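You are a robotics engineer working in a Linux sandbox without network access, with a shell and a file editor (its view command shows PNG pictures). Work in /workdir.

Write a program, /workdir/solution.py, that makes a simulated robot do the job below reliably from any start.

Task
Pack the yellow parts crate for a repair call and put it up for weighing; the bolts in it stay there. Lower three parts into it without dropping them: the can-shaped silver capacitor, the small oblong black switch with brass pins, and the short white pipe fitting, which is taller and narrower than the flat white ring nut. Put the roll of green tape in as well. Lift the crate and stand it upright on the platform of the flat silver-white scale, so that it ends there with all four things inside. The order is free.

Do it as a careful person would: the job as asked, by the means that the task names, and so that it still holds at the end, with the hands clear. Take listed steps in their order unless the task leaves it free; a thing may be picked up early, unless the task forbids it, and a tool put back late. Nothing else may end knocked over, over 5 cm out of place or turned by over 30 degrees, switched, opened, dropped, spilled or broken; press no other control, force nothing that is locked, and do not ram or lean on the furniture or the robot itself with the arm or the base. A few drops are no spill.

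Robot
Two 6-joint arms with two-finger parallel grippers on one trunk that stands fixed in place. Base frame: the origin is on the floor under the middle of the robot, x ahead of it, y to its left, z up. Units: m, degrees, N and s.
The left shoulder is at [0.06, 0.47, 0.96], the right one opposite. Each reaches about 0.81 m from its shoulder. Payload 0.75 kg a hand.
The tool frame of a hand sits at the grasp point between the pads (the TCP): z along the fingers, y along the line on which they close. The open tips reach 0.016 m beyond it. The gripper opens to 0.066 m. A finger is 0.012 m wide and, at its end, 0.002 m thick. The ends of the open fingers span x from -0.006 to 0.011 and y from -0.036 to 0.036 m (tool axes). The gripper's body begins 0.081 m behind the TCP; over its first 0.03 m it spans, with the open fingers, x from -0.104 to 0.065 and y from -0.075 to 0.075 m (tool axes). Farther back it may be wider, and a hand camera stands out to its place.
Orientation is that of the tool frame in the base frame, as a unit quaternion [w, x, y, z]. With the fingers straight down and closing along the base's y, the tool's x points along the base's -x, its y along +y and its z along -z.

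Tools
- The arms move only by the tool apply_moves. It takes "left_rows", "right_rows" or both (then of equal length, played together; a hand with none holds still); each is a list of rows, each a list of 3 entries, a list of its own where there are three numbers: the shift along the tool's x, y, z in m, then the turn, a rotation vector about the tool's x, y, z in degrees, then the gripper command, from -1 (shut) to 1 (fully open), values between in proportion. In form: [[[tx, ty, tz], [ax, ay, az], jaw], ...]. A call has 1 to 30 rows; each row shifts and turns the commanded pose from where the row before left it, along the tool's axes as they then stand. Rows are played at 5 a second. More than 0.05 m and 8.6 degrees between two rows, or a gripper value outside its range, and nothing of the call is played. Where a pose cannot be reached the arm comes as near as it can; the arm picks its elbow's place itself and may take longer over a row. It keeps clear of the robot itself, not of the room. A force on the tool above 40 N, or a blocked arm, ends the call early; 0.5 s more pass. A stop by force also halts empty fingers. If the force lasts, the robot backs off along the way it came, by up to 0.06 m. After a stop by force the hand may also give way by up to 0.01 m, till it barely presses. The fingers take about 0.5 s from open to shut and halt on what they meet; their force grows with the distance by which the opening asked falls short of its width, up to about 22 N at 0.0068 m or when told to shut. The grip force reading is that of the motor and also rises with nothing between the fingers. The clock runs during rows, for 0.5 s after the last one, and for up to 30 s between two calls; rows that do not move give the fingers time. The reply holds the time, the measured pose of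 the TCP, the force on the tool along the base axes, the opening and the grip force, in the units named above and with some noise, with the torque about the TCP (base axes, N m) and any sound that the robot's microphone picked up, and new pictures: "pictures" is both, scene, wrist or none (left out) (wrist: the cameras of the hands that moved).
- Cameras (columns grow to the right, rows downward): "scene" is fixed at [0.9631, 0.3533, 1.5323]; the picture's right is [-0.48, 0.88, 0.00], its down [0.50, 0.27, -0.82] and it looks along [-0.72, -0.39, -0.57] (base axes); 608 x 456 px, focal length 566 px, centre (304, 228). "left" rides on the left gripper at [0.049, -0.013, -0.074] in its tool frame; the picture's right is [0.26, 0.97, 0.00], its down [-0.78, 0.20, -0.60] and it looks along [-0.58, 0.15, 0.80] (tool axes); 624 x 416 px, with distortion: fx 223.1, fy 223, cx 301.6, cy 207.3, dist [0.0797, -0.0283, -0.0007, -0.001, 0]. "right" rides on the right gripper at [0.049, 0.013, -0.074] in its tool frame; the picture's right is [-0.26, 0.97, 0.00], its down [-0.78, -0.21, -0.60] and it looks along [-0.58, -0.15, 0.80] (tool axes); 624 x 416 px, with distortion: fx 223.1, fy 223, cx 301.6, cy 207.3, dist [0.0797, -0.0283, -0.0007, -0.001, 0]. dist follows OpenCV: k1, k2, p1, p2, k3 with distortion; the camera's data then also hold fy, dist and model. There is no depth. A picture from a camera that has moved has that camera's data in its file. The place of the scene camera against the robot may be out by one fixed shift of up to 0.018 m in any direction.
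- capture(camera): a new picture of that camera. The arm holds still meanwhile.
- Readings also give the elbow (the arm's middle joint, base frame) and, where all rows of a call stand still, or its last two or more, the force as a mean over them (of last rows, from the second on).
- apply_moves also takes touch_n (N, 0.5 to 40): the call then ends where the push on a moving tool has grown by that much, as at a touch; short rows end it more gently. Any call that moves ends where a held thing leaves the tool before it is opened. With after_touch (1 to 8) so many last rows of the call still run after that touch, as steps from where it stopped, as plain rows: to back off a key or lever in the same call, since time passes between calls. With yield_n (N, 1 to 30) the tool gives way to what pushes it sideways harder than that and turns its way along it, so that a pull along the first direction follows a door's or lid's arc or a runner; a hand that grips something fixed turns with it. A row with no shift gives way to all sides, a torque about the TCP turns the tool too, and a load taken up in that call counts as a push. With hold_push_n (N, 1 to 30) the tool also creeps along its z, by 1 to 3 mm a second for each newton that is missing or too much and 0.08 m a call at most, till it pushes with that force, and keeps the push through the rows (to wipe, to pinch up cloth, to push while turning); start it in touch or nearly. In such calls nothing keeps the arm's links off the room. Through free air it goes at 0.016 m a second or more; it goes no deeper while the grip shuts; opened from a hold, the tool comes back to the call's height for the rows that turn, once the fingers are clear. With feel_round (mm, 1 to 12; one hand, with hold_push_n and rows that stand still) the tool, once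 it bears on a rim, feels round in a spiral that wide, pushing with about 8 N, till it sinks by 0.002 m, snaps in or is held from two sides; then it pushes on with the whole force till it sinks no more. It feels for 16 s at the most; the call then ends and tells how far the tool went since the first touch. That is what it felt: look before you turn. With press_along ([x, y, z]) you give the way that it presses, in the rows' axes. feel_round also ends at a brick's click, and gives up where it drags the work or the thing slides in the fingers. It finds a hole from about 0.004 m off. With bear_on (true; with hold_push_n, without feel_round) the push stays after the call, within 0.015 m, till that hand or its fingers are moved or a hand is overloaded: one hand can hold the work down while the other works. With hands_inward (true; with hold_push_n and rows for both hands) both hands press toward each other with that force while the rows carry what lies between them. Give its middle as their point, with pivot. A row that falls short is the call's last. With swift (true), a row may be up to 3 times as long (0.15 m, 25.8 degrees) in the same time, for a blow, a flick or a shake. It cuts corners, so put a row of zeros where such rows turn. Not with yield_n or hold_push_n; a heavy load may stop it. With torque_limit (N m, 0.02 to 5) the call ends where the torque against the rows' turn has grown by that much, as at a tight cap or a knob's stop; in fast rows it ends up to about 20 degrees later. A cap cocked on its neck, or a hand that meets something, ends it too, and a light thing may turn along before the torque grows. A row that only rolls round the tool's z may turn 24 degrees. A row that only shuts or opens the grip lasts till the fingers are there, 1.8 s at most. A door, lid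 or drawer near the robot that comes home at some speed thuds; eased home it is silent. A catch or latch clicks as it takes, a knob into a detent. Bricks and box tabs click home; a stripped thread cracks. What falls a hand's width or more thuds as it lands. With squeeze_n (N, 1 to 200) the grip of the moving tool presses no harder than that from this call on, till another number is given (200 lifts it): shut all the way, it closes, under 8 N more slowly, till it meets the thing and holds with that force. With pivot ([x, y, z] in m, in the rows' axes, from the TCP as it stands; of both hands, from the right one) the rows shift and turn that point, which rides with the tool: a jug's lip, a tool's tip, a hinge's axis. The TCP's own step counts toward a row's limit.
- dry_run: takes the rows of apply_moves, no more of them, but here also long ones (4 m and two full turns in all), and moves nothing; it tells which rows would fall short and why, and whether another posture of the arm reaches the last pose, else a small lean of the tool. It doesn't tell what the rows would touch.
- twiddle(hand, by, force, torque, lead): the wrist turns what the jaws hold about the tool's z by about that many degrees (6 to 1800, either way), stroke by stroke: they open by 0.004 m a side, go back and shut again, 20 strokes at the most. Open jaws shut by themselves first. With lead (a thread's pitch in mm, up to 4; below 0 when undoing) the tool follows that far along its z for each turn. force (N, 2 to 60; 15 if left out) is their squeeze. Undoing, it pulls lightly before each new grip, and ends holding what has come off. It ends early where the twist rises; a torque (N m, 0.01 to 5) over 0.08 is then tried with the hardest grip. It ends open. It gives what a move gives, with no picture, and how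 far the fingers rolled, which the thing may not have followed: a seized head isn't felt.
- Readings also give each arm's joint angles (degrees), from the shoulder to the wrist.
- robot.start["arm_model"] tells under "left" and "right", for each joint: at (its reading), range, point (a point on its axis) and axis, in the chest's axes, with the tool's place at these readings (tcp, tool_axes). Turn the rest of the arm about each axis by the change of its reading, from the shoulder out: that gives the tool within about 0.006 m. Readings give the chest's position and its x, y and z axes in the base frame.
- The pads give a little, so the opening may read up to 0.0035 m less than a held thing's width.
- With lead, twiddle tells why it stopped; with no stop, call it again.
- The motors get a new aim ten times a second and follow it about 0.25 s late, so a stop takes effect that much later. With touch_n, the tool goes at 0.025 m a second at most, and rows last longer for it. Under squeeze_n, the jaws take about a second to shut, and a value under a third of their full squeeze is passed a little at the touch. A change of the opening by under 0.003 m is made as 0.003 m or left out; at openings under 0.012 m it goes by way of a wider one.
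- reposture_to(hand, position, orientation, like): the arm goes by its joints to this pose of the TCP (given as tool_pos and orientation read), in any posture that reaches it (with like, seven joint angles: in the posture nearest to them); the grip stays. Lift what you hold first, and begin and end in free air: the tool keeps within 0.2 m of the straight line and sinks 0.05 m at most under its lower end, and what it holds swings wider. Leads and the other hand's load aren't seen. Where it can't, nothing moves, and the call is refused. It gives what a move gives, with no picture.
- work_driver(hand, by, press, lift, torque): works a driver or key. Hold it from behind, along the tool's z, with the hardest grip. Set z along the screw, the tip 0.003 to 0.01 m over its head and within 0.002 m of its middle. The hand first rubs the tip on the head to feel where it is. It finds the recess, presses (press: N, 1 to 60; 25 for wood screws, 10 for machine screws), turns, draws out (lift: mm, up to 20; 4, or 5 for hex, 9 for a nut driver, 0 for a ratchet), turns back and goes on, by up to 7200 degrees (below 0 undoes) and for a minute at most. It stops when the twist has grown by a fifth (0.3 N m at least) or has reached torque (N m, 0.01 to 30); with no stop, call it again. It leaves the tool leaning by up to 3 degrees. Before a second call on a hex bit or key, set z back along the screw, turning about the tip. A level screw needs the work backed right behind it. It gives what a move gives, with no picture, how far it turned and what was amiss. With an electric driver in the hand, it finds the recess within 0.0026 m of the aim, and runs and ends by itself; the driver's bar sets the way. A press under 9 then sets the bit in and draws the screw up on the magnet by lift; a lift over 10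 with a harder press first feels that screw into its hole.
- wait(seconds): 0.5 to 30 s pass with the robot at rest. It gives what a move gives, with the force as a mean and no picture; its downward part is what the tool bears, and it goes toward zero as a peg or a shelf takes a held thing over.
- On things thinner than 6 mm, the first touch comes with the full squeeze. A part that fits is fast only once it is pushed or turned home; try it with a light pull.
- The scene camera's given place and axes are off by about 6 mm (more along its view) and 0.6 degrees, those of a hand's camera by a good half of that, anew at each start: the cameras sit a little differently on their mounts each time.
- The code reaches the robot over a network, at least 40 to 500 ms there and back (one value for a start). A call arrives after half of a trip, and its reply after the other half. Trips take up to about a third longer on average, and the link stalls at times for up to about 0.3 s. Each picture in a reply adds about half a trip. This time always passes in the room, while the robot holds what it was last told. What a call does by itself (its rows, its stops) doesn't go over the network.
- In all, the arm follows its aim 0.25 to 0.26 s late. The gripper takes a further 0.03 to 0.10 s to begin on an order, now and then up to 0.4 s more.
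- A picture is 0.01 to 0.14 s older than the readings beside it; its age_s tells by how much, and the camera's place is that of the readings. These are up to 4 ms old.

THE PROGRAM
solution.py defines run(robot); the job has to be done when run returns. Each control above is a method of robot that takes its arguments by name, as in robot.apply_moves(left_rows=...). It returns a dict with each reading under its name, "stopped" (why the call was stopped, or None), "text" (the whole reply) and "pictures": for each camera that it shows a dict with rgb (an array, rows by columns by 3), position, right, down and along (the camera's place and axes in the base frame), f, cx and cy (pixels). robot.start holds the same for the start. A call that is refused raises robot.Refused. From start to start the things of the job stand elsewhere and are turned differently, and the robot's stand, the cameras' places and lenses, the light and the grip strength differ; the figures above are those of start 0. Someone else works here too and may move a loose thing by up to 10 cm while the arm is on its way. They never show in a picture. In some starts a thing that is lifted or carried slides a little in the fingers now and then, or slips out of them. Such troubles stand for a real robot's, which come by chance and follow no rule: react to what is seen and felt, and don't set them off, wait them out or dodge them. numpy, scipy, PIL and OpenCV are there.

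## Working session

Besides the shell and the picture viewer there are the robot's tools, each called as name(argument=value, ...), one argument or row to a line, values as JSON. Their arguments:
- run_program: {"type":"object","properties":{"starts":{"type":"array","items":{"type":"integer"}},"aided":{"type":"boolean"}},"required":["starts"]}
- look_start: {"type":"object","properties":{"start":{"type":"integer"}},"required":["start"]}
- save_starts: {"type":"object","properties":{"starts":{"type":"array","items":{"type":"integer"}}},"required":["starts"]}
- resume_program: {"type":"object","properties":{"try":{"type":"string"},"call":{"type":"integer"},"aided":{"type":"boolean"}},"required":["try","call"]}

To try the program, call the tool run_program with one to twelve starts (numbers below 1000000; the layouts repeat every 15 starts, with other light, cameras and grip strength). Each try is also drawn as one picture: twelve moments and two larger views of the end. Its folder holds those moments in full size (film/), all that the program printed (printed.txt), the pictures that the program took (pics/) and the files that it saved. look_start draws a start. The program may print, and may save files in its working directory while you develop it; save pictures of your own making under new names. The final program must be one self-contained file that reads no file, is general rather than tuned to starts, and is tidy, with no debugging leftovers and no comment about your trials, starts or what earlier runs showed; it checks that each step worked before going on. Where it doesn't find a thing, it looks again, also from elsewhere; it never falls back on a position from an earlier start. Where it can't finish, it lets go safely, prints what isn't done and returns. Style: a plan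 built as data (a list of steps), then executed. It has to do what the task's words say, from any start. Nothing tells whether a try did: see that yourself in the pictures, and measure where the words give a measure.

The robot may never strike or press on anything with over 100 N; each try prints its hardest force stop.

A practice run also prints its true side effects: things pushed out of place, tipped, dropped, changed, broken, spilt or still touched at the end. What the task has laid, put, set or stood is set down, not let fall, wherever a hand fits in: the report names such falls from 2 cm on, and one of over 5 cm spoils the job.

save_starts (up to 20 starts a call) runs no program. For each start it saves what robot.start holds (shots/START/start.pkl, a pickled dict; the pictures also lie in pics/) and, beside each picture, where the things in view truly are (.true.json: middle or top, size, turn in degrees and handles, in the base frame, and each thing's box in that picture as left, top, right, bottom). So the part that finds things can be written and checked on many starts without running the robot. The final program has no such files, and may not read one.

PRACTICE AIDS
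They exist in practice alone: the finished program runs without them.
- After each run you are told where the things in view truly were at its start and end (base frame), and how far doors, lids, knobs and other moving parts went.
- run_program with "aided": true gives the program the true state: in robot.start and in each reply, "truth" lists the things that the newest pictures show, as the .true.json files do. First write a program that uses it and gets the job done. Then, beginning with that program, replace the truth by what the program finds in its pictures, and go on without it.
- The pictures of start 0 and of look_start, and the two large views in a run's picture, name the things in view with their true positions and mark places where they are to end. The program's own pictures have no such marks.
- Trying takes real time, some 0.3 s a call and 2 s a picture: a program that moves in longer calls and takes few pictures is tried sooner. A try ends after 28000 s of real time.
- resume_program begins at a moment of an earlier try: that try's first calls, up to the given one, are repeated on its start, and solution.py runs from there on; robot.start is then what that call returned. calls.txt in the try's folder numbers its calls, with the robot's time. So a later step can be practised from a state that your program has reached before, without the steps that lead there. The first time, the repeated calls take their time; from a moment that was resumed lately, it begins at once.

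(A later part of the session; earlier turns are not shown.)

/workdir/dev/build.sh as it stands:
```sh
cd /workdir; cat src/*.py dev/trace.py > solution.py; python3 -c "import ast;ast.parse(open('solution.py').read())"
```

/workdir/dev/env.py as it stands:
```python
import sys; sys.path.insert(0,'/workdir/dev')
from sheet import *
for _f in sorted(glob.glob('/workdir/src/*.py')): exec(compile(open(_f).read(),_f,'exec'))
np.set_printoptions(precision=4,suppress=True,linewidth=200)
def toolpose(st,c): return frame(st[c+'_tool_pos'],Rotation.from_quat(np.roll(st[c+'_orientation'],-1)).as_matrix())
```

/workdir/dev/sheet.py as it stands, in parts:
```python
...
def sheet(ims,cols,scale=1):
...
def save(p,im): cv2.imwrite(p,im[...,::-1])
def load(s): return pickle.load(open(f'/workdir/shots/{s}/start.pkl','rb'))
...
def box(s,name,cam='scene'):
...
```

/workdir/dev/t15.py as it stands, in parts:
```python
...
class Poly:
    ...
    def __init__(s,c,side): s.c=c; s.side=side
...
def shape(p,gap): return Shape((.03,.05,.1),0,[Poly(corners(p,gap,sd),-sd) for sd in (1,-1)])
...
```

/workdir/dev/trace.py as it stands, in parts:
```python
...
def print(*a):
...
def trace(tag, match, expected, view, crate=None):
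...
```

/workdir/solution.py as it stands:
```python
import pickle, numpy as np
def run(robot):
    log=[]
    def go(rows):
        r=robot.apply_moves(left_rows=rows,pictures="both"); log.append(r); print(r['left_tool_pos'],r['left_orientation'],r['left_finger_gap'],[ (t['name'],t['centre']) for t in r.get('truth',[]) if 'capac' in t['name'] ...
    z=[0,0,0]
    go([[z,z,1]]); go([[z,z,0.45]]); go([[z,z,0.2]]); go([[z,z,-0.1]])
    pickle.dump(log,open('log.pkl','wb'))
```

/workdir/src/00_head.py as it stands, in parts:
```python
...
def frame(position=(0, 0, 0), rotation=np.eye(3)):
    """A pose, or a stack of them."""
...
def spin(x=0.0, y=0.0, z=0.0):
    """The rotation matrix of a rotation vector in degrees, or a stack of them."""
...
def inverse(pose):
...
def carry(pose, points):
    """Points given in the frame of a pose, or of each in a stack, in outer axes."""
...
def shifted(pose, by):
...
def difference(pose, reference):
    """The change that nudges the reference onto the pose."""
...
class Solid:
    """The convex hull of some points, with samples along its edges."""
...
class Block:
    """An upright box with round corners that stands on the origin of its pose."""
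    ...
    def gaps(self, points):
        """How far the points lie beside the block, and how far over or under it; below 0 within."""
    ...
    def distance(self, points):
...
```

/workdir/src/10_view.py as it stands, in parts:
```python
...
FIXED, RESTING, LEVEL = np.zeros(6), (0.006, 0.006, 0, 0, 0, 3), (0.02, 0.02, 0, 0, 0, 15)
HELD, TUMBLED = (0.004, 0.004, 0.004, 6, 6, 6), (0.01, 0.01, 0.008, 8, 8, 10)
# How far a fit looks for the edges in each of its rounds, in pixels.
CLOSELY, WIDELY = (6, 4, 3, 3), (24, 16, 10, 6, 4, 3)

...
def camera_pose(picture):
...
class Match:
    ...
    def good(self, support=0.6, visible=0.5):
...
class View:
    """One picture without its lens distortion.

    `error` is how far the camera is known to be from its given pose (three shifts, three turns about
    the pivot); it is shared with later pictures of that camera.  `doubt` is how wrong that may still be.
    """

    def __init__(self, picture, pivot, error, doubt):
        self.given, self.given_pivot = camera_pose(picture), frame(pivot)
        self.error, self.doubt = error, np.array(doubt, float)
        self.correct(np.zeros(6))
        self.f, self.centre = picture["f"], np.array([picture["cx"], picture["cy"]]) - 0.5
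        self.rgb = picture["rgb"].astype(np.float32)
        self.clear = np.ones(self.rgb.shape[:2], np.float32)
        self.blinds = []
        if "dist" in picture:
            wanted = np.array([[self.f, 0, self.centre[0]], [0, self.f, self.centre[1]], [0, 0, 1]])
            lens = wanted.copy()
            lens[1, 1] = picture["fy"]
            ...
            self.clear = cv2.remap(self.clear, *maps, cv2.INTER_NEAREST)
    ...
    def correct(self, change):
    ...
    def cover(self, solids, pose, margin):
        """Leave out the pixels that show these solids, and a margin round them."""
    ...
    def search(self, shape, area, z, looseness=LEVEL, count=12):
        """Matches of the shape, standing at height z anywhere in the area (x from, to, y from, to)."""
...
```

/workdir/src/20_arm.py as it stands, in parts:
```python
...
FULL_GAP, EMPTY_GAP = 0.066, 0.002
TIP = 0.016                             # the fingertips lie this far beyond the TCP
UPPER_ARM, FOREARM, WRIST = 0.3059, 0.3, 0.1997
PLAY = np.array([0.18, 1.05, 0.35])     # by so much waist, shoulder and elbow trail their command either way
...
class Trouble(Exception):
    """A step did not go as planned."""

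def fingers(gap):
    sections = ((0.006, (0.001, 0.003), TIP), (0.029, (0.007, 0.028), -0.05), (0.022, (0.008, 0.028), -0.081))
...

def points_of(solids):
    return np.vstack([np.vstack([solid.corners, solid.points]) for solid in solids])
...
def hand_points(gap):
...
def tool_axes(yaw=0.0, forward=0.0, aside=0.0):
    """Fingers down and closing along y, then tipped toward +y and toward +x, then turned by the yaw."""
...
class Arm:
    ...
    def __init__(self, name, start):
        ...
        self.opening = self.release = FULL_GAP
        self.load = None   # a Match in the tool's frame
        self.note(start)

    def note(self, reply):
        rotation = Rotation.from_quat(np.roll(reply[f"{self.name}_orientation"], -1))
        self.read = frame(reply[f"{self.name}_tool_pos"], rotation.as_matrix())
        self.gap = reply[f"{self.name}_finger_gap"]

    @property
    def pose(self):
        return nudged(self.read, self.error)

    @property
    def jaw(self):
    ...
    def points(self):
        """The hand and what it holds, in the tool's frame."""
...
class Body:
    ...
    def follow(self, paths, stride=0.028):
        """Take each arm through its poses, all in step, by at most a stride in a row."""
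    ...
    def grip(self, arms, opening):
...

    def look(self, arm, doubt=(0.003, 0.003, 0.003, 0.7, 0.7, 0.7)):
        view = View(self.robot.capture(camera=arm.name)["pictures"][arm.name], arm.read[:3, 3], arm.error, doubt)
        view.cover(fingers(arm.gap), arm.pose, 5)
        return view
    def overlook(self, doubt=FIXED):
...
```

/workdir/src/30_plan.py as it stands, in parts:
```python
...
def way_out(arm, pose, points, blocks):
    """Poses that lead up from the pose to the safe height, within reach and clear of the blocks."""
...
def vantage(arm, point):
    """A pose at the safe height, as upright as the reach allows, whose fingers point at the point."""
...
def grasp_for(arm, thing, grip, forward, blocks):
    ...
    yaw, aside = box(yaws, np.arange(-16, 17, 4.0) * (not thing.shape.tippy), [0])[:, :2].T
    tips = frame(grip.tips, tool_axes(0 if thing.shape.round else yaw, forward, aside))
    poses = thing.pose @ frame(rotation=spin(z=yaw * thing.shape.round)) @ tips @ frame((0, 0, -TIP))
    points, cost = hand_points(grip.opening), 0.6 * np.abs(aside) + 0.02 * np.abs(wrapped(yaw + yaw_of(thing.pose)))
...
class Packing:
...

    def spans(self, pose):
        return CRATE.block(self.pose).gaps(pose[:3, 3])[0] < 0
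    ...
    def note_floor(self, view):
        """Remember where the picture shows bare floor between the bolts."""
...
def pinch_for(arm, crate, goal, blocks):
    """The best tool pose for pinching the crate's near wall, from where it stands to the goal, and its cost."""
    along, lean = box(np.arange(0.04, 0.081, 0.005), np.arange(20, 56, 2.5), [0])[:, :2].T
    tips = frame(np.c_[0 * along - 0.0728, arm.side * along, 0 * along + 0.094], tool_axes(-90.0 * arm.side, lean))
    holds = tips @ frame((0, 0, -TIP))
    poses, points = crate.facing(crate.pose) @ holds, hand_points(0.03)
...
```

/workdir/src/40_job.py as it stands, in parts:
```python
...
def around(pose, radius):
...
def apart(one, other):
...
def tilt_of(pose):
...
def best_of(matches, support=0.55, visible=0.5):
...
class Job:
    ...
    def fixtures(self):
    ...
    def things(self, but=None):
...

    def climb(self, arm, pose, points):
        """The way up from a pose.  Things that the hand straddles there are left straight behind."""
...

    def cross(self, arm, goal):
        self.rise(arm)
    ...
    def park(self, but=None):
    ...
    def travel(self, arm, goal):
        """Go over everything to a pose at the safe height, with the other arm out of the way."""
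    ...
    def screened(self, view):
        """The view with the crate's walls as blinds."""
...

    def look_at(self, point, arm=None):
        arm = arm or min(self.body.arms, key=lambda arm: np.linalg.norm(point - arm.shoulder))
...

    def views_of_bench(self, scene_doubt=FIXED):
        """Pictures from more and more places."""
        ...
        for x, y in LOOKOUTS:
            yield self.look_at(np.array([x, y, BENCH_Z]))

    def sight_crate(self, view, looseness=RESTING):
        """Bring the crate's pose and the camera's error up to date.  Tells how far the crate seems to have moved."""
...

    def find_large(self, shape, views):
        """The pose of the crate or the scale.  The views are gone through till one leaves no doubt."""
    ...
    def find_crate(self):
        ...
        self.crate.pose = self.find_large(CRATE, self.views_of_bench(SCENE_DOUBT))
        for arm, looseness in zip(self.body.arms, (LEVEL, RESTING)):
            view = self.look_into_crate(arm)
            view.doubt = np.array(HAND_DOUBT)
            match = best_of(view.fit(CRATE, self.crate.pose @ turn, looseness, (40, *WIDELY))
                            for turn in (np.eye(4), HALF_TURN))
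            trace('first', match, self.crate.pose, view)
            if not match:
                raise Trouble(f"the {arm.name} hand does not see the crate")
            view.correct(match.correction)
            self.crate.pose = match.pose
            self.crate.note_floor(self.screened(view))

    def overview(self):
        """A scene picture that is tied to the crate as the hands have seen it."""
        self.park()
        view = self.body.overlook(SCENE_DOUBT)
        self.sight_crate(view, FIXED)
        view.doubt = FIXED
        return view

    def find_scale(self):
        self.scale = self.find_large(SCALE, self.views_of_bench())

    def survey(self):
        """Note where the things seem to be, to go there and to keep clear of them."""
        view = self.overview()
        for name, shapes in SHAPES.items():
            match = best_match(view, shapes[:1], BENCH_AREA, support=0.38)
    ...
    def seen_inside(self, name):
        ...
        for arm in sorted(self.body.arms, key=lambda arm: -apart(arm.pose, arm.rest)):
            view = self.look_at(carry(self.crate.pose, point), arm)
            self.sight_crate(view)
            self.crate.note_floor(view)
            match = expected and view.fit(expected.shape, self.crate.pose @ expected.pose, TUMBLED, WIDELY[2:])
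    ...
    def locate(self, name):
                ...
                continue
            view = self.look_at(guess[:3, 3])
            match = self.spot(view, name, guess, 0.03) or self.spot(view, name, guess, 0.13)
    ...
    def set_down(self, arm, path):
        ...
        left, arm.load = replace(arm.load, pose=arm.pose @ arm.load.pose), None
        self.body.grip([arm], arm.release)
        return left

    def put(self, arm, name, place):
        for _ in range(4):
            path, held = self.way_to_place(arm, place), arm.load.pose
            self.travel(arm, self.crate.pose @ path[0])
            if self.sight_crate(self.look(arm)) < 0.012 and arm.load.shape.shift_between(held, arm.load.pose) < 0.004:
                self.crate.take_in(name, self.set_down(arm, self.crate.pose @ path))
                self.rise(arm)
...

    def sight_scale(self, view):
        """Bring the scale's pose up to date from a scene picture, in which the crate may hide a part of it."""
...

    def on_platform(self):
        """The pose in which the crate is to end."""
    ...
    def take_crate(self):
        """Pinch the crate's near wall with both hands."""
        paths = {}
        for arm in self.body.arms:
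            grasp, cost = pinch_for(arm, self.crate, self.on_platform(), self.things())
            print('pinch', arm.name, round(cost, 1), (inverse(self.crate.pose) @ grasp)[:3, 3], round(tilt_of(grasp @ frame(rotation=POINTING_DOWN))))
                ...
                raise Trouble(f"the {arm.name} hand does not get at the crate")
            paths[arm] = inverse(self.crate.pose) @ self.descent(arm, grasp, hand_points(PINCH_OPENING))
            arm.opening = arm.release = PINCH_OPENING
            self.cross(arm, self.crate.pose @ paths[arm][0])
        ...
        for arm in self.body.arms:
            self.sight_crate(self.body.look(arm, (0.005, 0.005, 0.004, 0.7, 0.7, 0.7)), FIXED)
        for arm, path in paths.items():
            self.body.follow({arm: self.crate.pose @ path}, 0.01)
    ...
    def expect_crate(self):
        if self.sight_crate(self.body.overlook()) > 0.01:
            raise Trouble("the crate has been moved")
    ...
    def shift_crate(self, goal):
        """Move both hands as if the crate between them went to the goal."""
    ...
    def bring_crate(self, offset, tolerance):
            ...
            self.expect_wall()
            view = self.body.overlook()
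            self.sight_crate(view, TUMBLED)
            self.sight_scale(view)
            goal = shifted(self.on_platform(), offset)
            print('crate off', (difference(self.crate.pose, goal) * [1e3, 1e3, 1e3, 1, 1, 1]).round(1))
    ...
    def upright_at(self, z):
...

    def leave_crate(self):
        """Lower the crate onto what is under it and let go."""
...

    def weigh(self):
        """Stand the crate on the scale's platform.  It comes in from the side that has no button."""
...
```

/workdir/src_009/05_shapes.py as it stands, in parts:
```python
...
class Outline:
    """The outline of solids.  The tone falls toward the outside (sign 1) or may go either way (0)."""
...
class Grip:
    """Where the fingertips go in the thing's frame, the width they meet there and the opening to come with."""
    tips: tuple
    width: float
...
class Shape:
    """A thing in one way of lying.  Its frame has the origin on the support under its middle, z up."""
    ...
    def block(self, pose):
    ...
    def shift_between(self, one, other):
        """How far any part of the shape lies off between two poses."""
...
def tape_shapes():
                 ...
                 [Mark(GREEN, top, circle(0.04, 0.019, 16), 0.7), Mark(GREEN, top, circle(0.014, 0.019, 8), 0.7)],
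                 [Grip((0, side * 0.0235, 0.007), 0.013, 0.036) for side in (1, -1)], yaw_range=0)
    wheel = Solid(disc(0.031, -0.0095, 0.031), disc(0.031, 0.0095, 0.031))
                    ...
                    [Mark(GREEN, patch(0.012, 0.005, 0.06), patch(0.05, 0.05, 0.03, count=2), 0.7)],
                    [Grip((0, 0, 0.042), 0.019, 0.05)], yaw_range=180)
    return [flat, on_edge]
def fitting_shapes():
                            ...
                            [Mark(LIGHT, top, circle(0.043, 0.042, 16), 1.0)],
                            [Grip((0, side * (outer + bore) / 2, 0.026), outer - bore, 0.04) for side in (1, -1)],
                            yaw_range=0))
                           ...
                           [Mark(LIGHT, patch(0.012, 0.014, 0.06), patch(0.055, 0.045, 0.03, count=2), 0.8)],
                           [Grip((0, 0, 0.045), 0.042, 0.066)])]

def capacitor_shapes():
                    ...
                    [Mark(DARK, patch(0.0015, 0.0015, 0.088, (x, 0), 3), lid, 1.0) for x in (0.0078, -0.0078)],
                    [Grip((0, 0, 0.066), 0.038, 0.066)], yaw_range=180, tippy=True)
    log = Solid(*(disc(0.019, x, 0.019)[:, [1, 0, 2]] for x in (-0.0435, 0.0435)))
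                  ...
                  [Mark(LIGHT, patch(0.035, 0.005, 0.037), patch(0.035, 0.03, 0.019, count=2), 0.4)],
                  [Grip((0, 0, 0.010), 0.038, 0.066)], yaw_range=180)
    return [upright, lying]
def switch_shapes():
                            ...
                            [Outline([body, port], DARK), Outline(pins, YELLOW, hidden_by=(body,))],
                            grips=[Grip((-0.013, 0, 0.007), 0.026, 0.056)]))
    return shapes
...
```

View /workdir/dev/a.png

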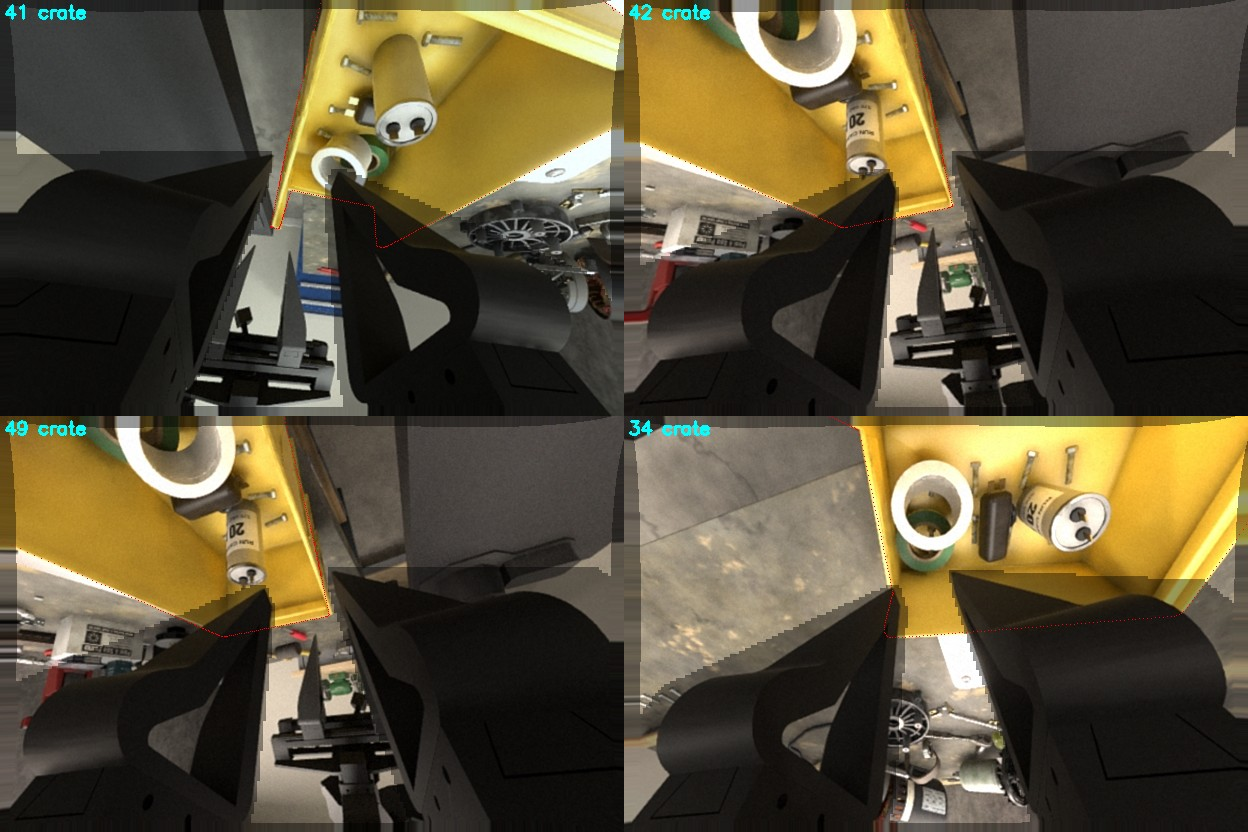

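```bash
cd /workdir && cat > dev/ed.py <<'E'
H,S,V,A,P,J,R=('/workdir/src/'+n+'.py' for n in ('00_head','05_shapes','10_view','20_arm','30_plan','40_job','90_run'))
def sub(f,a,b,n=1):
    s=open(f).read(); assert s.count(a)>=1,(f,a); assert n==0 or s.count(a)==n,(f,a,s.count(a)); open(f,'w').write(s.replace(a,b))
def cut(f,a,b,new):
    s=open(f).read(); i=s.index(a); j=s.index(b,i) if b else len(s); open(f,'w').write(s[:i]+new+s[j:])
E
cd dev && python3 - <<'E'
from ed import *
sub(V,'''    def __init__(self, picture, pivot, error, doubt):
        self.given, self.given_pivot = camera_pose(picture), frame(pivot)''','''    def __init__(self, picture, pivot, error, doubt, askew=np.eye(4)):
        self.given, self.given_pivot = camera_pose(picture) @ askew, frame(pivot)''')
sub(V,'''is how wrong that may still be.
''','''is how wrong that may still be.
    `askew` is how the camera sits on its mount, in its own axes.
''')
cut(A,'def fingers(gap):','def points_of','''def fingers(gap, sections=FINGER, spacing=0.011):
    return [Solid(*(box(xs, side * (gap / 2 + np.array(ys)), [z]) for xs, ys, z in sections), spacing=spacing)
            for side in (1, -1)]


''')
sub(A,'''TIP = 0.016                             # the fingertips lie this far beyond the TCP
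''','''PAD = frame((0.0035, 0, 0.01))          # the point that grips, in the tool's frame
FINGER = [((-0.001, 0.0087), (0, 0.0015), 0.016), ((-0.0135, 0.0161), (0.0033, 0.0169), -0.02),   # sections: x, y, z
          ((-0.025, 0.024), (0.005, 0.029), -0.05), ((-0.025, 0.024), (0.006, 0.029), -0.081)]
''')
sub(A,'''        self.load = None   # a Match in the tool's frame
        self.note(start)
''','''        self.load = None   # a Match in the tool's frame
        self.note(start)
        self.askew = self.mounting(start["pictures"][name])

    def mounting(self, picture):
        """How the camera sits askew on the hand, told from where the fingertips show."""
        roots = fingers(self.gap, [((-0.015, 0.0175), (0.002, 0.018), -0.019), FINGER[2]])
        tips = Shape((0.02, 0.05, 0.02), 0, [Outline(fingers(self.gap, FINGER[:2], 0.0012), DARK, hidden_by=roots)])
        view = View(picture, self.read[:3, 3], np.zeros(6), FIXED)
        match = view.fit(tips, self.read, (0.0035, 0.0035, 0.0035, 0.35, 0.35, 0.35), (30, *WIDELY))
        trace('mount', match, self.read, view)
        return inverse(view.pose) @ self.read @ inverse(match.pose) @ view.pose if match.good() else np.eye(4)
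''')
sub(A,'''        view = View(self.robot.capture(camera=arm.name)["pictures"][arm.name], arm.read[:3, 3], arm.error, doubt)
        view.cover(fingers(arm.gap), arm.pose, 5)''','''        picture = self.robot.capture(camera=arm.name)["pictures"][arm.name]
        view = View(picture, arm.read[:3, 3], arm.error, doubt, arm.askew)
        view.cover(fingers(arm.gap), arm.pose, 4)''')
sub(A,'def look(self, arm, doubt=(0.003, 0.003, 0.003, 0.7, 0.7, 0.7)):','def look(self, arm, doubt=(0.004, 0.004, 0.004, 1, 1, 1)):')
# grips refer to the pad's point
sub(S,'"""Where the fingertips go in the thing\'s frame, the width they meet there and the opening to come with."""\n    tips: tuple','"""Where the pads go in the thing\'s frame, the width they meet there and the opening to come with."""\n    point: tuple')
sub(S,'side * 0.0235, 0.007)','side * 0.0235, 0.013)')
sub(S,'Grip((0, 0, 0.042), 0.019','Grip((0, 0, 0.048), 0.019')
sub(S,'(outer + bore) / 2, 0.026)','(outer + bore) / 2, 0.032)')
sub(S,'Grip((0, 0, 0.045), 0.042','Grip((0, 0, 0.051), 0.042')
sub(S,'Grip((0, 0, 0.066), 0.038','Grip((0, 0, 0.072), 0.038')
sub(S,'Grip((0, 0, 0.010), 0.038','Grip((0, 0, 0.016), 0.038')
sub(S,'Grip((-0.013, 0, 0.007)','Grip((-0.013, 0, 0.013)')
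sub(P,'''    tips = frame(grip.tips, tool_axes(0 if thing.shape.round else yaw, forward, aside))
    poses = thing.pose @ frame(rotation=spin(z=yaw * thing.shape.round)) @ tips @ frame((0, 0, -TIP))''','''    pads = frame(grip.point, tool_axes(0 if thing.shape.round else yaw, forward, aside))
    poses = thing.pose @ frame(rotation=spin(z=yaw * thing.shape.round)) @ pads @ inverse(PAD)''')
sub(P,'''    tips = frame(np.c_[0 * along - 0.0728, arm.side * along, 0 * along + 0.094], tool_axes(-90.0 * arm.side, lean))
    holds = tips @ frame((0, 0, -TIP))''','''    pads = frame(np.c_[0 * along - 0.0728, arm.side * along, 0 * along + 0.1], tool_axes(-90.0 * arm.side, lean))
    holds = pads @ inverse(PAD)''')
sub(P,'''    def spans(self, pose):''','''    def divide(self):
        """A thin wall across the middle, which keeps two hands at the crate apart."""
        return Block(self.pose, (0.3, 0.004, 0.5))

    def spans(self, pose):''')
cut(J,'    def climb(self, arm','    def cross(self','''    def climb(self, arm, pose, points, also=()):
        """The way up from a pose.  Things that the hand straddles there are left straight behind."""
        others = [block for block in self.things() if block.distance(carry(pose, points)).min() > 0.003]
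        return way_out(arm, pose, points, [*self.fixtures(), *others, *also])

    def descent(self, arm, goal, points, also=()):
        return np.array(self.climb(arm, goal, points, also)[::-1] + [goal])

    def rise(self, arm, also=()):
        self.body.follow({arm: self.climb(arm, arm.pose, arm.points(), also)}, 0.014)

''')
cut(J,'    def look_at(self','    def views_of_bench','''    def face(self, point, arm=None):
        """Point a hand's camera at the point.  Gives the arm."""
        arm = arm or min(self.body.arms, key=lambda arm: np.linalg.norm(point - arm.shoulder))
        self.travel(arm, vantage(arm, point))
        return arm

''')
sub(J,'yield self.look_at(np.array([x, y, BENCH_Z]))','yield self.look(self.face(np.array([x, y, BENCH_Z])))')
cut(J,'    def sight_crate(self','    def find_large','''    def watch_crate(self, looseness=RESTING):
        """Follow the crate with the scene camera, unless an arm hides it.  Gives how far it seems to have moved."""
        view, old = self.body.overlook(), self.crate.pose
        match = view.fit(CRATE, old, looseness, WIDELY[1:])
        trace('watch', match, old, view)
        if match.support < 0.6:
            found = view.search(CRATE, around(old, 0.13), old[2, 3], np.maximum(looseness, LEVEL))
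            match = best_of(found, match.support + 0.15) or match
            trace('watch2', match, old, view)
        if match.support > 0.5:
            self.crate.pose = match.pose
        return CRATE.shift_between(self.crate.pose, old)

    def sight_crate(self, arm):
        """A picture of the hand's camera, by which the hand's pose is tied to the crate's."""
        view = self.look(arm)
        match = view.fit(CRATE, self.crate.pose, FIXED, WIDELY[1:])
        trace('crate', match, self.crate.pose, view)
        if not match.good(0.35, 0.05) or np.linalg.norm(match.correction[:3]) > 0.018:
            raise Trouble("the crate is not where it was")
        view.correct(match.correction)
        return self.screened(view)

''')
cut(J,'        for arm, looseness in zip','        for name, shapes in SHAPES.items():','''        for arm, looseness in zip(self.body.arms, (LEVEL, RESTING)):
            view = self.body.look(self.face(self.crate.pose[:3, 3] - [0.03, 0, 0], arm), HAND_DOUBT)
            match = best_of((view.fit(CRATE, self.crate.pose @ turn, looseness, (40, *WIDELY))
                             for turn in (np.eye(4), HALF_TURN)), 0.5, 0.25)
            trace('first', match, self.crate.pose, view)
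            if not match:
                raise Trouble(f"the {arm.name} hand does not see the crate")
            view.correct(match.correction)
            self.crate.pose = match.pose
            self.crate.note_floor(self.screened(view))
        self.park()
        view = self.body.overlook(SCENE_DOUBT)
        match = view.fit(CRATE, self.crate.pose, FIXED, WIDELY)
        trace('tie', match, self.crate.pose, view)
        if not match.good(0.6, 0.4) or np.linalg.norm(match.correction[:3]) > 0.045:
            raise Trouble("the cameras disagree about the crate")
        view.correct(match.correction)

    def find_scale(self):
        self.scale = self.find_large(SCALE, self.views_of_bench())

    def survey(self):
        """Note where the things seem to be, to go there and to keep clear of them."""
        view = self.screened(self.body.overlook())
''')
sub(J,'''            view = self.look_at(carry(self.crate.pose, point), arm)
            self.sight_crate(view)
''','''            view = self.sight_crate(self.face(carry(self.crate.pose, point), arm))
''')
sub(J,'view = self.look_at(guess[:3, 3])','view = self.look(self.face(guess[:3, 3]))')
sub(J,'''            if self.sight_crate(self.look(arm)) < 0.012 and arm.load.shape.shift_between(held, arm.load.pose) < 0.004:
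''','''            if self.watch_crate() > 0.012:
                continue
            self.sight_crate(arm)
            if arm.load.shape.shift_between(held, arm.load.pose) < 0.004:
''')
cut(J,'    def sight_scale(self','    def on_platform','''    def over_scale(self):
        return SCALE.block(self.scale).gaps(carry(self.crate.pose, points_of([CRATE.hull])))[0].min() < 0

    def watch_scale(self):
        """Follow the scale with the scene camera, as long as the crate does not cover it."""
        if not self.over_scale():
            view = self.body.overlook()
            view.blinds = [(CRATE.hull, self.crate.pose)]
            match = view.fit(SCALE, self.scale, RESTING, WIDELY[1:])
            if match.support < 0.55:
                match = best_of(view.search(SCALE, around(self.scale, 0.13), BENCH_Z), 0.75) or match
            trace('scale', match, self.scale, view)
            if match.support > 0.55:
                self.scale = match.pose

''')
sub(J,'''        paths = {}
        for arm in self.body.arms:
            grasp, cost = pinch_for(arm, self.crate, self.on_platform(), self.things())''','''        paths, divide = {}, [self.crate.divide()]
        for arm in self.body.arms:
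            grasp, cost = pinch_for(arm, self.crate, self.on_platform(), self.things() + divide)''')
sub(J,'hand_points(PINCH_OPENING))\n','hand_points(PINCH_OPENING), divide)\n')
sub(J,'''            self.sight_crate(self.body.look(arm, (0.005, 0.005, 0.004, 0.7, 0.7, 0.7)), FIXED)
''','''            self.sight_crate(arm)
''')
sub(J,'if self.sight_crate(self.body.overlook()) > 0.01:','if self.watch_crate() > 0.012:')
sub(J,'''            view = self.body.overlook()
            self.sight_crate(view, TUMBLED)
            self.sight_scale(view)
            goal =''','''            self.watch_crate(SWAYING)
            self.watch_scale()
            goal =''')
cut(J,'    def leave_crate(self):','    def weigh(self)','''    def at_rest(self):
        """The crate's pose if it stood on what is under it."""
        return self.upright_at(BENCH_Z + SCALE.size[2] * self.over_scale())

    def leave_crate(self):
        """Lower the crate onto what is under it and let go."""
        try:
            self.shift_crate(shifted(self.at_rest(), (0, 0, -0.004)))
        finally:
            self.carrying = False
            self.body.grip(self.body.arms, PINCH_OPENING)
        self.watch_crate(SWAYING)
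        for arm in self.body.arms:
            self.rise(arm, [self.crate.divide()])

    def crate_in_place(self):
        """Look whether the crate stands upright on the platform, off the button."""
        self.park()
        self.watch_crate(SWAYING)
        if tilt_of(self.crate.pose) < 3:
            self.crate.pose = self.at_rest()
            self.watch_crate()
        self.watch_scale()
        off = np.abs(difference(self.crate.pose, self.on_platform()))
        print('in place?', (off * [1e3, 1e3, 1e3, 1, 1, 1]).round(1))
        return np.all(off < (0.02, 0.009, 0.005, 3, 3, 6))

''')
sub(V,'''HELD, TUMBLED = (0.004, 0.004, 0.004, 6, 6, 6), (0.01, 0.01, 0.008, 8, 8, 10)
''','''HELD, TUMBLED = (0.004, 0.004, 0.004, 6, 6, 6), (0.01, 0.01, 0.008, 8, 8, 10)
SWAYING = (0.008, 0.008, 0.002, 5, 5, 5)
''')
sub(J,'''                self.body.grip([arm], arm.release)
            self.rise(arm)

    def put_back''','''                self.body.grip([arm], arm.release)
            self.rise(arm)
        self.park()
        if self.crate.pose is not None:
            self.watch_crate()

    def put_back''')
open('env.py','a').write('def trace(*a): pass\n')
E
export OPENBLAS_NUM_THREADS=1; python3 - <<'E'
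from tools import *
import env
sup=[]
env.trace=lambda t,m,e,v: sup.append((m.support,m.visible))
ims=[]
for s in range(60):
    st=load(s)
    for c in ('left','right'):
        a=Arm(c,st)
        if (s,c) in ((0,'left'),(5,'left'),(7,'right'),(12,'right'),(23,'left'),(31,'right')):
            v=View(st['pictures'][c],a.read[:3,3],a.error,FIXED,a.askew); v.cover(fingers(a.gap),a.pose,4)
            im=(255*(v.rgb.clip(0,255)/255)**.6).astype(np.uint8); im[...,0]=np.where(v.clear>0,im[...,0],im[...,0]*.6+100); ims.append(im); print((a.askew[:3,3]*1000).round(1))
print(np.min(sup,0),np.median(sup,0)); save('a.png',sheet(ims,2,1))
E
```

```text
[ 0.8 -1.1 -5.5]
[2.9 2.9 5.6]
[-0.7  1.6  7.3]
[-2.7 -4.5  2.2]
[ 4.2  1.4 -5. ]
[-0.4 -0.7  5.4]
[0.9343 1.    ] [0.9928 1.    ]
```

View /workdir/dev/a.png

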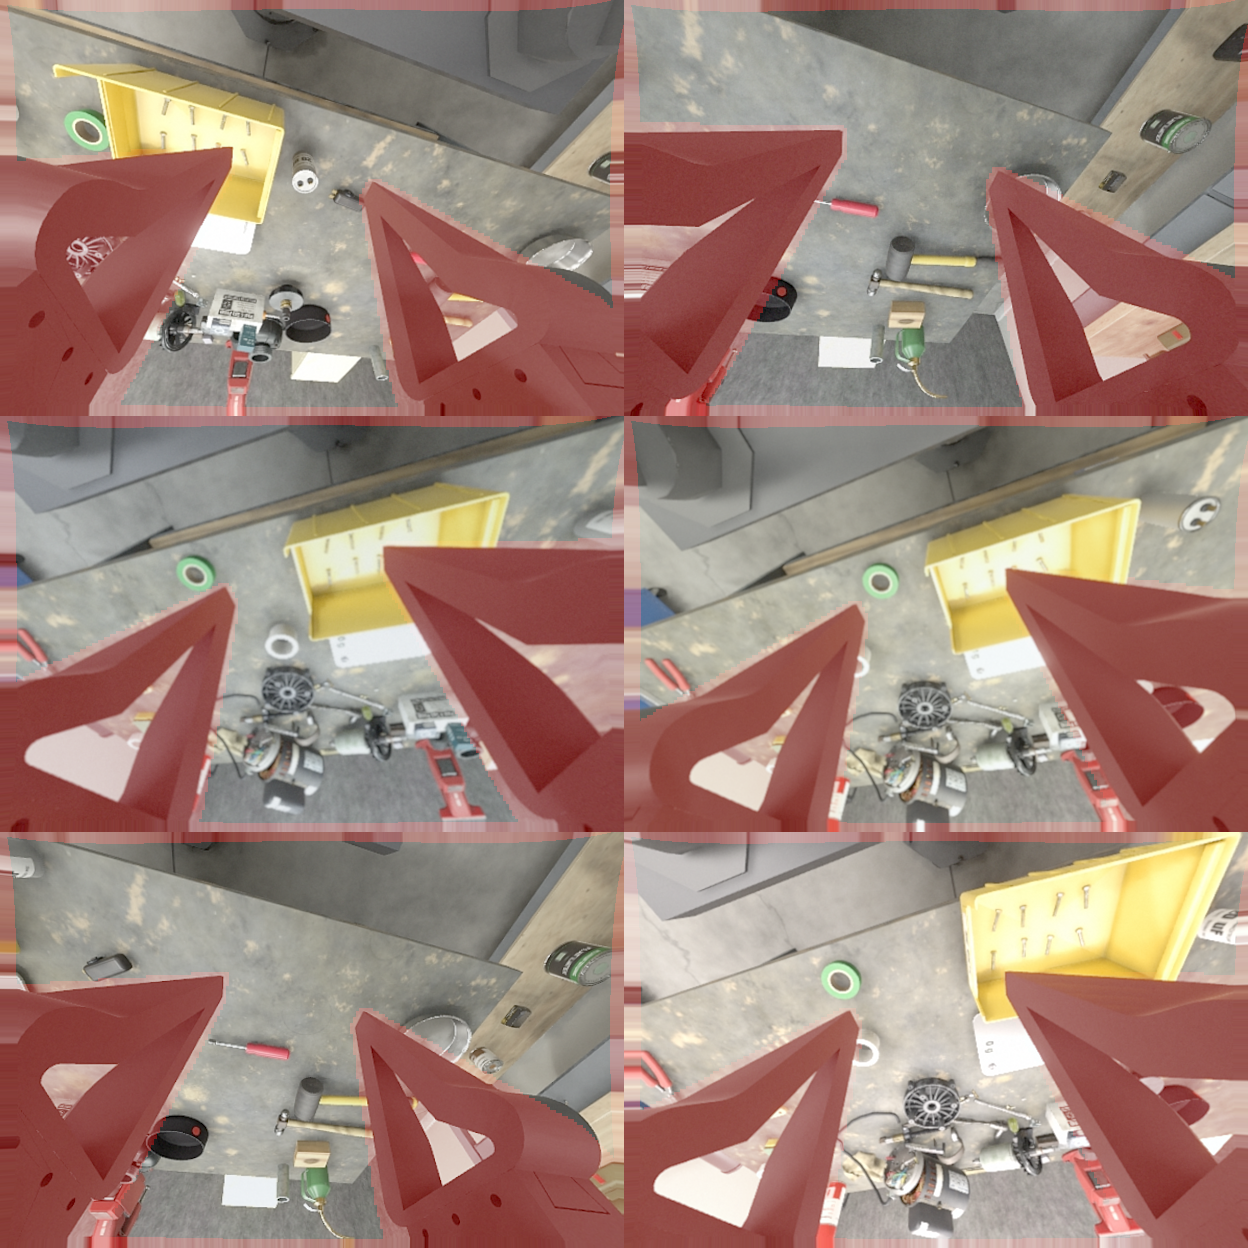

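```bash
cd /workdir && sed -i 's/((-0.025, 0.024), (0.005, 0.029), -0.05), ((-0.025, 0.024), (0.006, 0.029), -0.081)/((-0.025, 0.024), (0.005, 0.032), -0.05), ((-0.025, 0.024), (0.006, 0.03), -0.081)/' src/20_arm.py && sh dev/build.sh
```

```text
(no output)
```

run_program(
  starts=[2,5,8,12],
)

```text
start 2: the program ran to its end; ended at 434 s after 200 calls; force stops 0; side effects: capacitor was dropped, not set down; insulating tape was let fall 3 cm into its place; picture: runs/012_start2/film.png
truly, at the start (base frame, m): run capacitor middle [0.379, 0.166, 0.909], turned 30.0 degrees; parts bin middle [0.354, -0.056, 0.922], turned -13.0 degrees; pressure switch middle [0.45, 0.254, 0.873], turned 36.0 degrees; union tailpiece middle [0.421, -0.388, 0.881], turned -52.0 degrees; insulating tape middle [0.37, -0.243, 0.869], turned 28.0 degrees; kitchen scale pan top [0.55, -0.032, 0.878], turned 0.0 degrees; hex bolt middle [0.313, -0.114, 0.869], turned -30.0 degrees; hex bolt middle [0.339, 0.012, 0.869], turned 0.0 degrees; hex bolt middle [0.325, -0.076, 0.869], turned -10.0 degrees; hex bolt middle [0.369, -0.133, 0.869], turned -17.0 degrees; hex bolt middle [0.331, -0.027, 0.869], turned -23.0 degrees; hex bolt middle [0.371, -0.083, 0.869], turned -11.0 degrees; hex bolt middle [0.392, 0.002, 0.869], turned 11.0 degrees; hex bolt middle [0.383, -0.046, 0.869], turned -18.0 degrees; kitchen scale middle [0.55, -0.05, 0.869], turned 0.0 degrees
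truly, at the end (base frame, m): run capacitor middle [0.583, 0.055, 0.901], turned -164.0 degrees; parts bin middle [0.551, 0.0, 0.94], turned 1.0 degrees; pressure switch middle [0.567, -0.006, 0.895], turned 177.0 degrees; union tailpiece middle [0.534, -0.068, 0.916], turned -40.0 degrees; insulating tape middle [0.591, -0.06, 0.891], turned 11.0 degrees; long nut driver middle [0.548, 0.437, 0.871], turned -90.0 degrees
truly, parts that move: kitchen scale tare button slides from 0 (shut) to 2 (open) mm: -0 at the start, -0 to -0 on the way, -0 at the end
TROUBLE put the tape into the crate: things keep shifting
TROUBLE put the tape into the crate: things keep shifting
TROUBLE put the capacitor into the crate: the capacitor is not where it was
TROUBLE put the capacitor into the crate: the crate is not where it was
in place? [196.4  56.   18.    0.    0.   12.6]
in place? [0.7 3.3 0.  0.  0.  0.6]
The packed crate stands on the scale.

start 5: the program ran to its end; ended at 286 s after 139 calls; force stops 0; side effects: none; picture: runs/012_start5/film.png
truly, at the start (base frame, m): run capacitor middle [0.402, 0.085, 0.909], turned 65.0 degrees; parts bin middle [0.37, -0.1, 0.922], turned 0.0 degrees; pressure switch middle [0.534, 0.169, 0.873], turned 12.0 degrees; union tailpiece middle [0.427, -0.294, 0.881], turned -42.0 degrees; insulating tape middle [0.311, -0.398, 0.869], turned 48.0 degrees; kitchen scale pan top [0.55, -0.082, 0.878], turned 0.0 degrees; hex bolt middle [0.343, -0.165, 0.869], turned -18.0 degrees; hex bolt middle [0.346, -0.126, 0.869], turned 2.0 degrees; hex bolt middle [0.402, -0.172, 0.869], turned -4.0 degrees; hex bolt middle [0.392, -0.122, 0.869], turned 2.0 degrees; hex bolt middle [0.341, -0.077, 0.869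], turned -10.0 degrees; hex bolt middle [0.397, -0.084, 0.869], turned -5.0 degrees; hex bolt middle [0.34, -0.037, 0.869], turned 13.0 degrees; hex bolt middle [0.395, -0.035, 0.869], turned 24.0 degrees; long nut driver middle [0.548, 0.387, 0.871], turned -90.0 degrees; kitchen scale middle [0.55, -0.1, 0.869], turned 0.0 degrees
truly, at the end (base frame, m): run capacitor middle [0.534, -0.015, 0.934], turned 97.0 degrees; parts bin middle [0.55, -0.053, 0.94], turned 0.0 degrees; pressure switch middle [0.575, -0.096, 0.895], turned -1.0 degrees; union tailpiece middle [0.537, -0.1, 0.915], turned -57.0 degrees; insulating tape middle [0.585, -0.013, 0.898], turned 60.0 degrees; pump seal plate middle [0.678, -0.345, 0.894], turned -105.0 degrees
truly, parts that move: kitchen scale tare button slides from 0 (shut) to 2 (open) mm: -0 at the start, -0 to -0 on the way, -0 at the end; shaft seal box lid turns from 0 (shut) to 150 (open) degrees: -0 at the start, -0 to -0 on the way, -0 at the end
TROUBLE put the switch into the crate: the crate is not where it was
in place? [177.1  49.8  18.    0.    0.    0.2]
in place? [0.1 2.9 0.  0.  0.  0.5]
The packed crate stands on the scale.

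start 8: the program ran to its end; ended at 1868 s after 858 calls; force stops 3, the hardest at 42 N; side effects: none; picture: runs/012_start8/film.png
truly, at the start (base frame, m): run capacitor middle [0.307, 0.121, 0.909], turned 92.0 degrees; parts bin middle [0.37, -0.05, 0.922], turned 0.0 degrees; pressure switch middle [0.431, 0.191, 0.873], turned -59.0 degrees; union tailpiece middle [0.499, -0.305, 0.881], turned -10.0 degrees; insulating tape middle [0.362, -0.353, 0.869], turned 136.0 degrees; kitchen scale pan top [0.55, -0.032, 0.878], turned 0.0 degrees; hex bolt middle [0.343, -0.115, 0.869], turned -18.0 degrees; hex bolt middle [0.346, -0.076, 0.869], turned 2.0 degrees; hex bolt middle [0.341, -0.027, 0.869], turned -10.0 degrees; hex bolt middle [0.402, -0.122, 0.869], turned -4.0 degrees; hex bolt middle [0.392, -0.072, 0.869], turned 2.0 degrees; hex bolt middle [0.34, 0.013, 0.869], turned 13.0 degrees; hex bolt middle [0.397, -0.034, 0.869], turned -5.0 degrees; long nut driver middle [0.548, 0.437, 0.871], turned -90.0 degrees; kitchen scale middle [0.55, -0.05, 0.869], turned 0.0 degrees
truly, at the end (base frame, m): run capacitor middle [0.569, 0.087, 0.901], turned 91.0 degrees; parts bin middle [0.551, -0.002, 0.94], turned 1.0 degrees; pressure switch middle [0.582, 0.031, 0.895], turned -37.0 degrees; union tailpiece middle [0.519, -0.044, 0.903], turned -4.0 degrees; insulating tape middle [0.562, -0.016, 0.913], turned -113.0 degrees
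truly, parts that move: kitchen scale tare button slides from 0 (shut) to 2 (open) mm: -0 at the start, -0 to -0 on the way, -0 at the end; shaft seal box lid turns from 0 (shut) to 150 (open) degrees: -0 at the start, -0 to -0 on the way, -0 at the end; repair kit box lid turns from 0 (shut) to 150 (open) degrees: -0 at the start, -0 to -0 on the way, -0 at the end; bearing box lid turns from 0 (shut) to 150 (open) degrees: -0 at the start, -0 to -0 on the way, -0 at the end; upper puller jaw turns from -6 (shut) to 28 (open) degrees: 19.3 at the start, 19.3 to 19.3 on the way, 19.3 at the end; front puller jaw turns from -6 (shut) to 28 (open) degrees: -1.2 at the start, -1.2 to -1.2 on the way, -1.2 at the end; puller spindle slides from -60 (shut) to 2 (open) mm: 0 at the start, 0 to 0 on the way, 0 at the end; worn bearing inner race turns from 0 (shut) to 360 (open) degrees: 0 at the start, 0 to 0 on the way, 0 at the end
TROUBLE put the switch into the crate: the crate is not where it was
TROUBLE put the switch into the crate: stopped in row 3 (left hand): the force on the tool passed its limit at 42 N (the readings are from after the stop); the commanded pose is now the measured one
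TROUBLE put the switch into the crate: stopped in row 2 (left hand): the force on the tool passed its limit at 40 N (the readings are from after the stop); the commanded pose is now the measured one
TROUBLE put the switch into the crate: stopped in row 3 (left hand): the force on the tool passed its limit at 40 N (the readings are from after the stop); the commanded pose is now the measured one
TROUBLE put the tape into the crate: the fingers missed the tape
TROUBLE put the tape into the crate: the crate is not where it was
TROUBLE put the tape into the crate: the crate is not where it was
TROUBLE put the tape into the crate: the crate is not where it was
TROUBLE put the capacitor into the crate: the crate is not where it was
TROUBLE put the fitting into the crate: the fitting is not to be seen in the crate
TROUBLE put the fitting into the crate: the fitting is not to be seen
TROUBLE put the fitting into the crate: the fitting is not to be seen
TROUBLE put the fitting into the crate: the fitting is not to be seen
TROUBLE put the switch into the crate: the crate is not where it was
TROUBLE put the switch into the crate: the switch is not to be seen in the crate
TROUBLE put the switch into the crate: the switch is not to be seen
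TROUBLE put the switch into the crate: the switch is not to be seen
TROUBLE put the tape into the crate: the tape is not to be seen in the crate
TROUBLE put the tape into the crate: the tape is not to be seen
TROUBLE put the tape into the crate: the tape is not to be seen
TROUBLE put the tape into the crate: the tape is not to be seen
TROUBLE put the fitting into the crate: the fitting is not to be seen
TROUBLE put the fitting into the crate: the fitting is not to be seen
TROUBLE put the fitting into the crate: the fitting is not to be seen
TROUBLE put the fitting into the crate: the fitting is not to be seen
in place? [185.3  39.4  18.    0.    0.    5.7]
in place? [1.1 0.9 0.  0.  0.  0.5]
Not done: put the switch into the crate; put the tape into the crate; put the fitting into the crate

start 12: the program ran to its end; ended at 333 s after 150 calls; force stops 2, the hardest at 40 N; side effects: none; picture: runs/012_start12/film.png
truly, at the start (base frame, m): run capacitor middle [0.35, 0.165, 0.909], turned 157.0 degrees; parts bin middle [0.37, -0.05, 0.922], turned 0.0 degrees; pressure switch middle [0.561, 0.139, 0.873], turned -89.0 degrees; union tailpiece middle [0.483, -0.393, 0.881], turned 65.0 degrees; insulating tape middle [0.334, -0.263, 0.869], turned -32.0 degrees; kitchen scale pan top [0.55, -0.032, 0.878], turned 0.0 degrees; hex bolt middle [0.343, -0.115, 0.869], turned -18.0 degrees; hex bolt middle [0.346, -0.076, 0.869], turned 2.0 degrees; hex bolt middle [0.341, -0.027, 0.869], turned -10.0 degrees; hex bolt middle [0.402, -0.122, 0.869], turned -4.0 degrees; hex bolt middle [0.392, -0.072, 0.869], turned 2.0 degrees; hex bolt middle [0.34, 0.013, 0.869], turned 13.0 degrees; hex bolt middle [0.395, 0.015, 0.869], turned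 24.0 degrees; long nut driver middle [0.548, 0.437, 0.871], turned -90.0 degrees; kitchen scale middle [0.55, -0.05, 0.869], turned 0.0 degrees
truly, at the end (base frame, m): run capacitor middle [0.53, 0.073, 0.934], turned 172.0 degrees; parts bin middle [0.554, -0.005, 0.94], turned 0.0 degrees; pressure switch middle [0.557, 0.034, 0.897], turned -178.0 degrees; union tailpiece middle [0.523, -0.069, 0.903], turned 165.0 degrees; insulating tape middle [0.592, -0.046, 0.896], turned -76.0 degrees; kitchen scale pan top [0.55, -0.032, 0.878], turned 0.0 degrees; long nut driver middle [0.548, 0.437, 0.871], turned -90.0 degrees; steel parts dish middle [0.45, 0.79, 0.881], turned -90.0 degrees
truly, parts that move: kitchen scale tare button slides from 0 (shut) to 2 (open) mm: -0 at the start, -0 to -0 on the way, -0 at the end; shaft seal box lid turns from 0 (shut) to 150 (open) degrees: -0 at the start, -0 to -0 on the way, -0 at the end; repair kit box lid turns from 0 (shut) to 150 (open) degrees: -0 at the start, -0 to -0 on the way, -0 at the end; bearing box lid turns from 0 (shut) to 150 (open) degrees: -0 at the start, -0 to -0 on the way, -0 at the end; upper puller jaw turns from -6 (shut) to 28 (open) degrees: 19.3 at the start, 19.3 to 19.3 on the way, 19.3 at the end; front puller jaw turns from -6 (shut) to 28 (open) degrees: -1.2 at the start, -1.2 to -1.2 on the way, -1.2 at the end; puller screw turns from -14400 (shut) to 480 (open) degrees: -0 at the start, -0 to -0 on the way, -0 at the end
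TROUBLE put the switch into the crate: stopped in row 3 (left hand): the force on the tool passed its limit at 40 N (the readings are from after the stop); the commanded pose is now the measured one
TROUBLE put the switch into the crate: stopped in row 2 (left hand): the force on the tool passed its limit at 40 N (the readings are from after the stop); the commanded pose is now the measured one
in place? [182.9  36.3  18.    0.    0.    1. ]
in place? [2.6 1.4 0.  0.  0.  0.3]
The packed crate stands on the scale.
```

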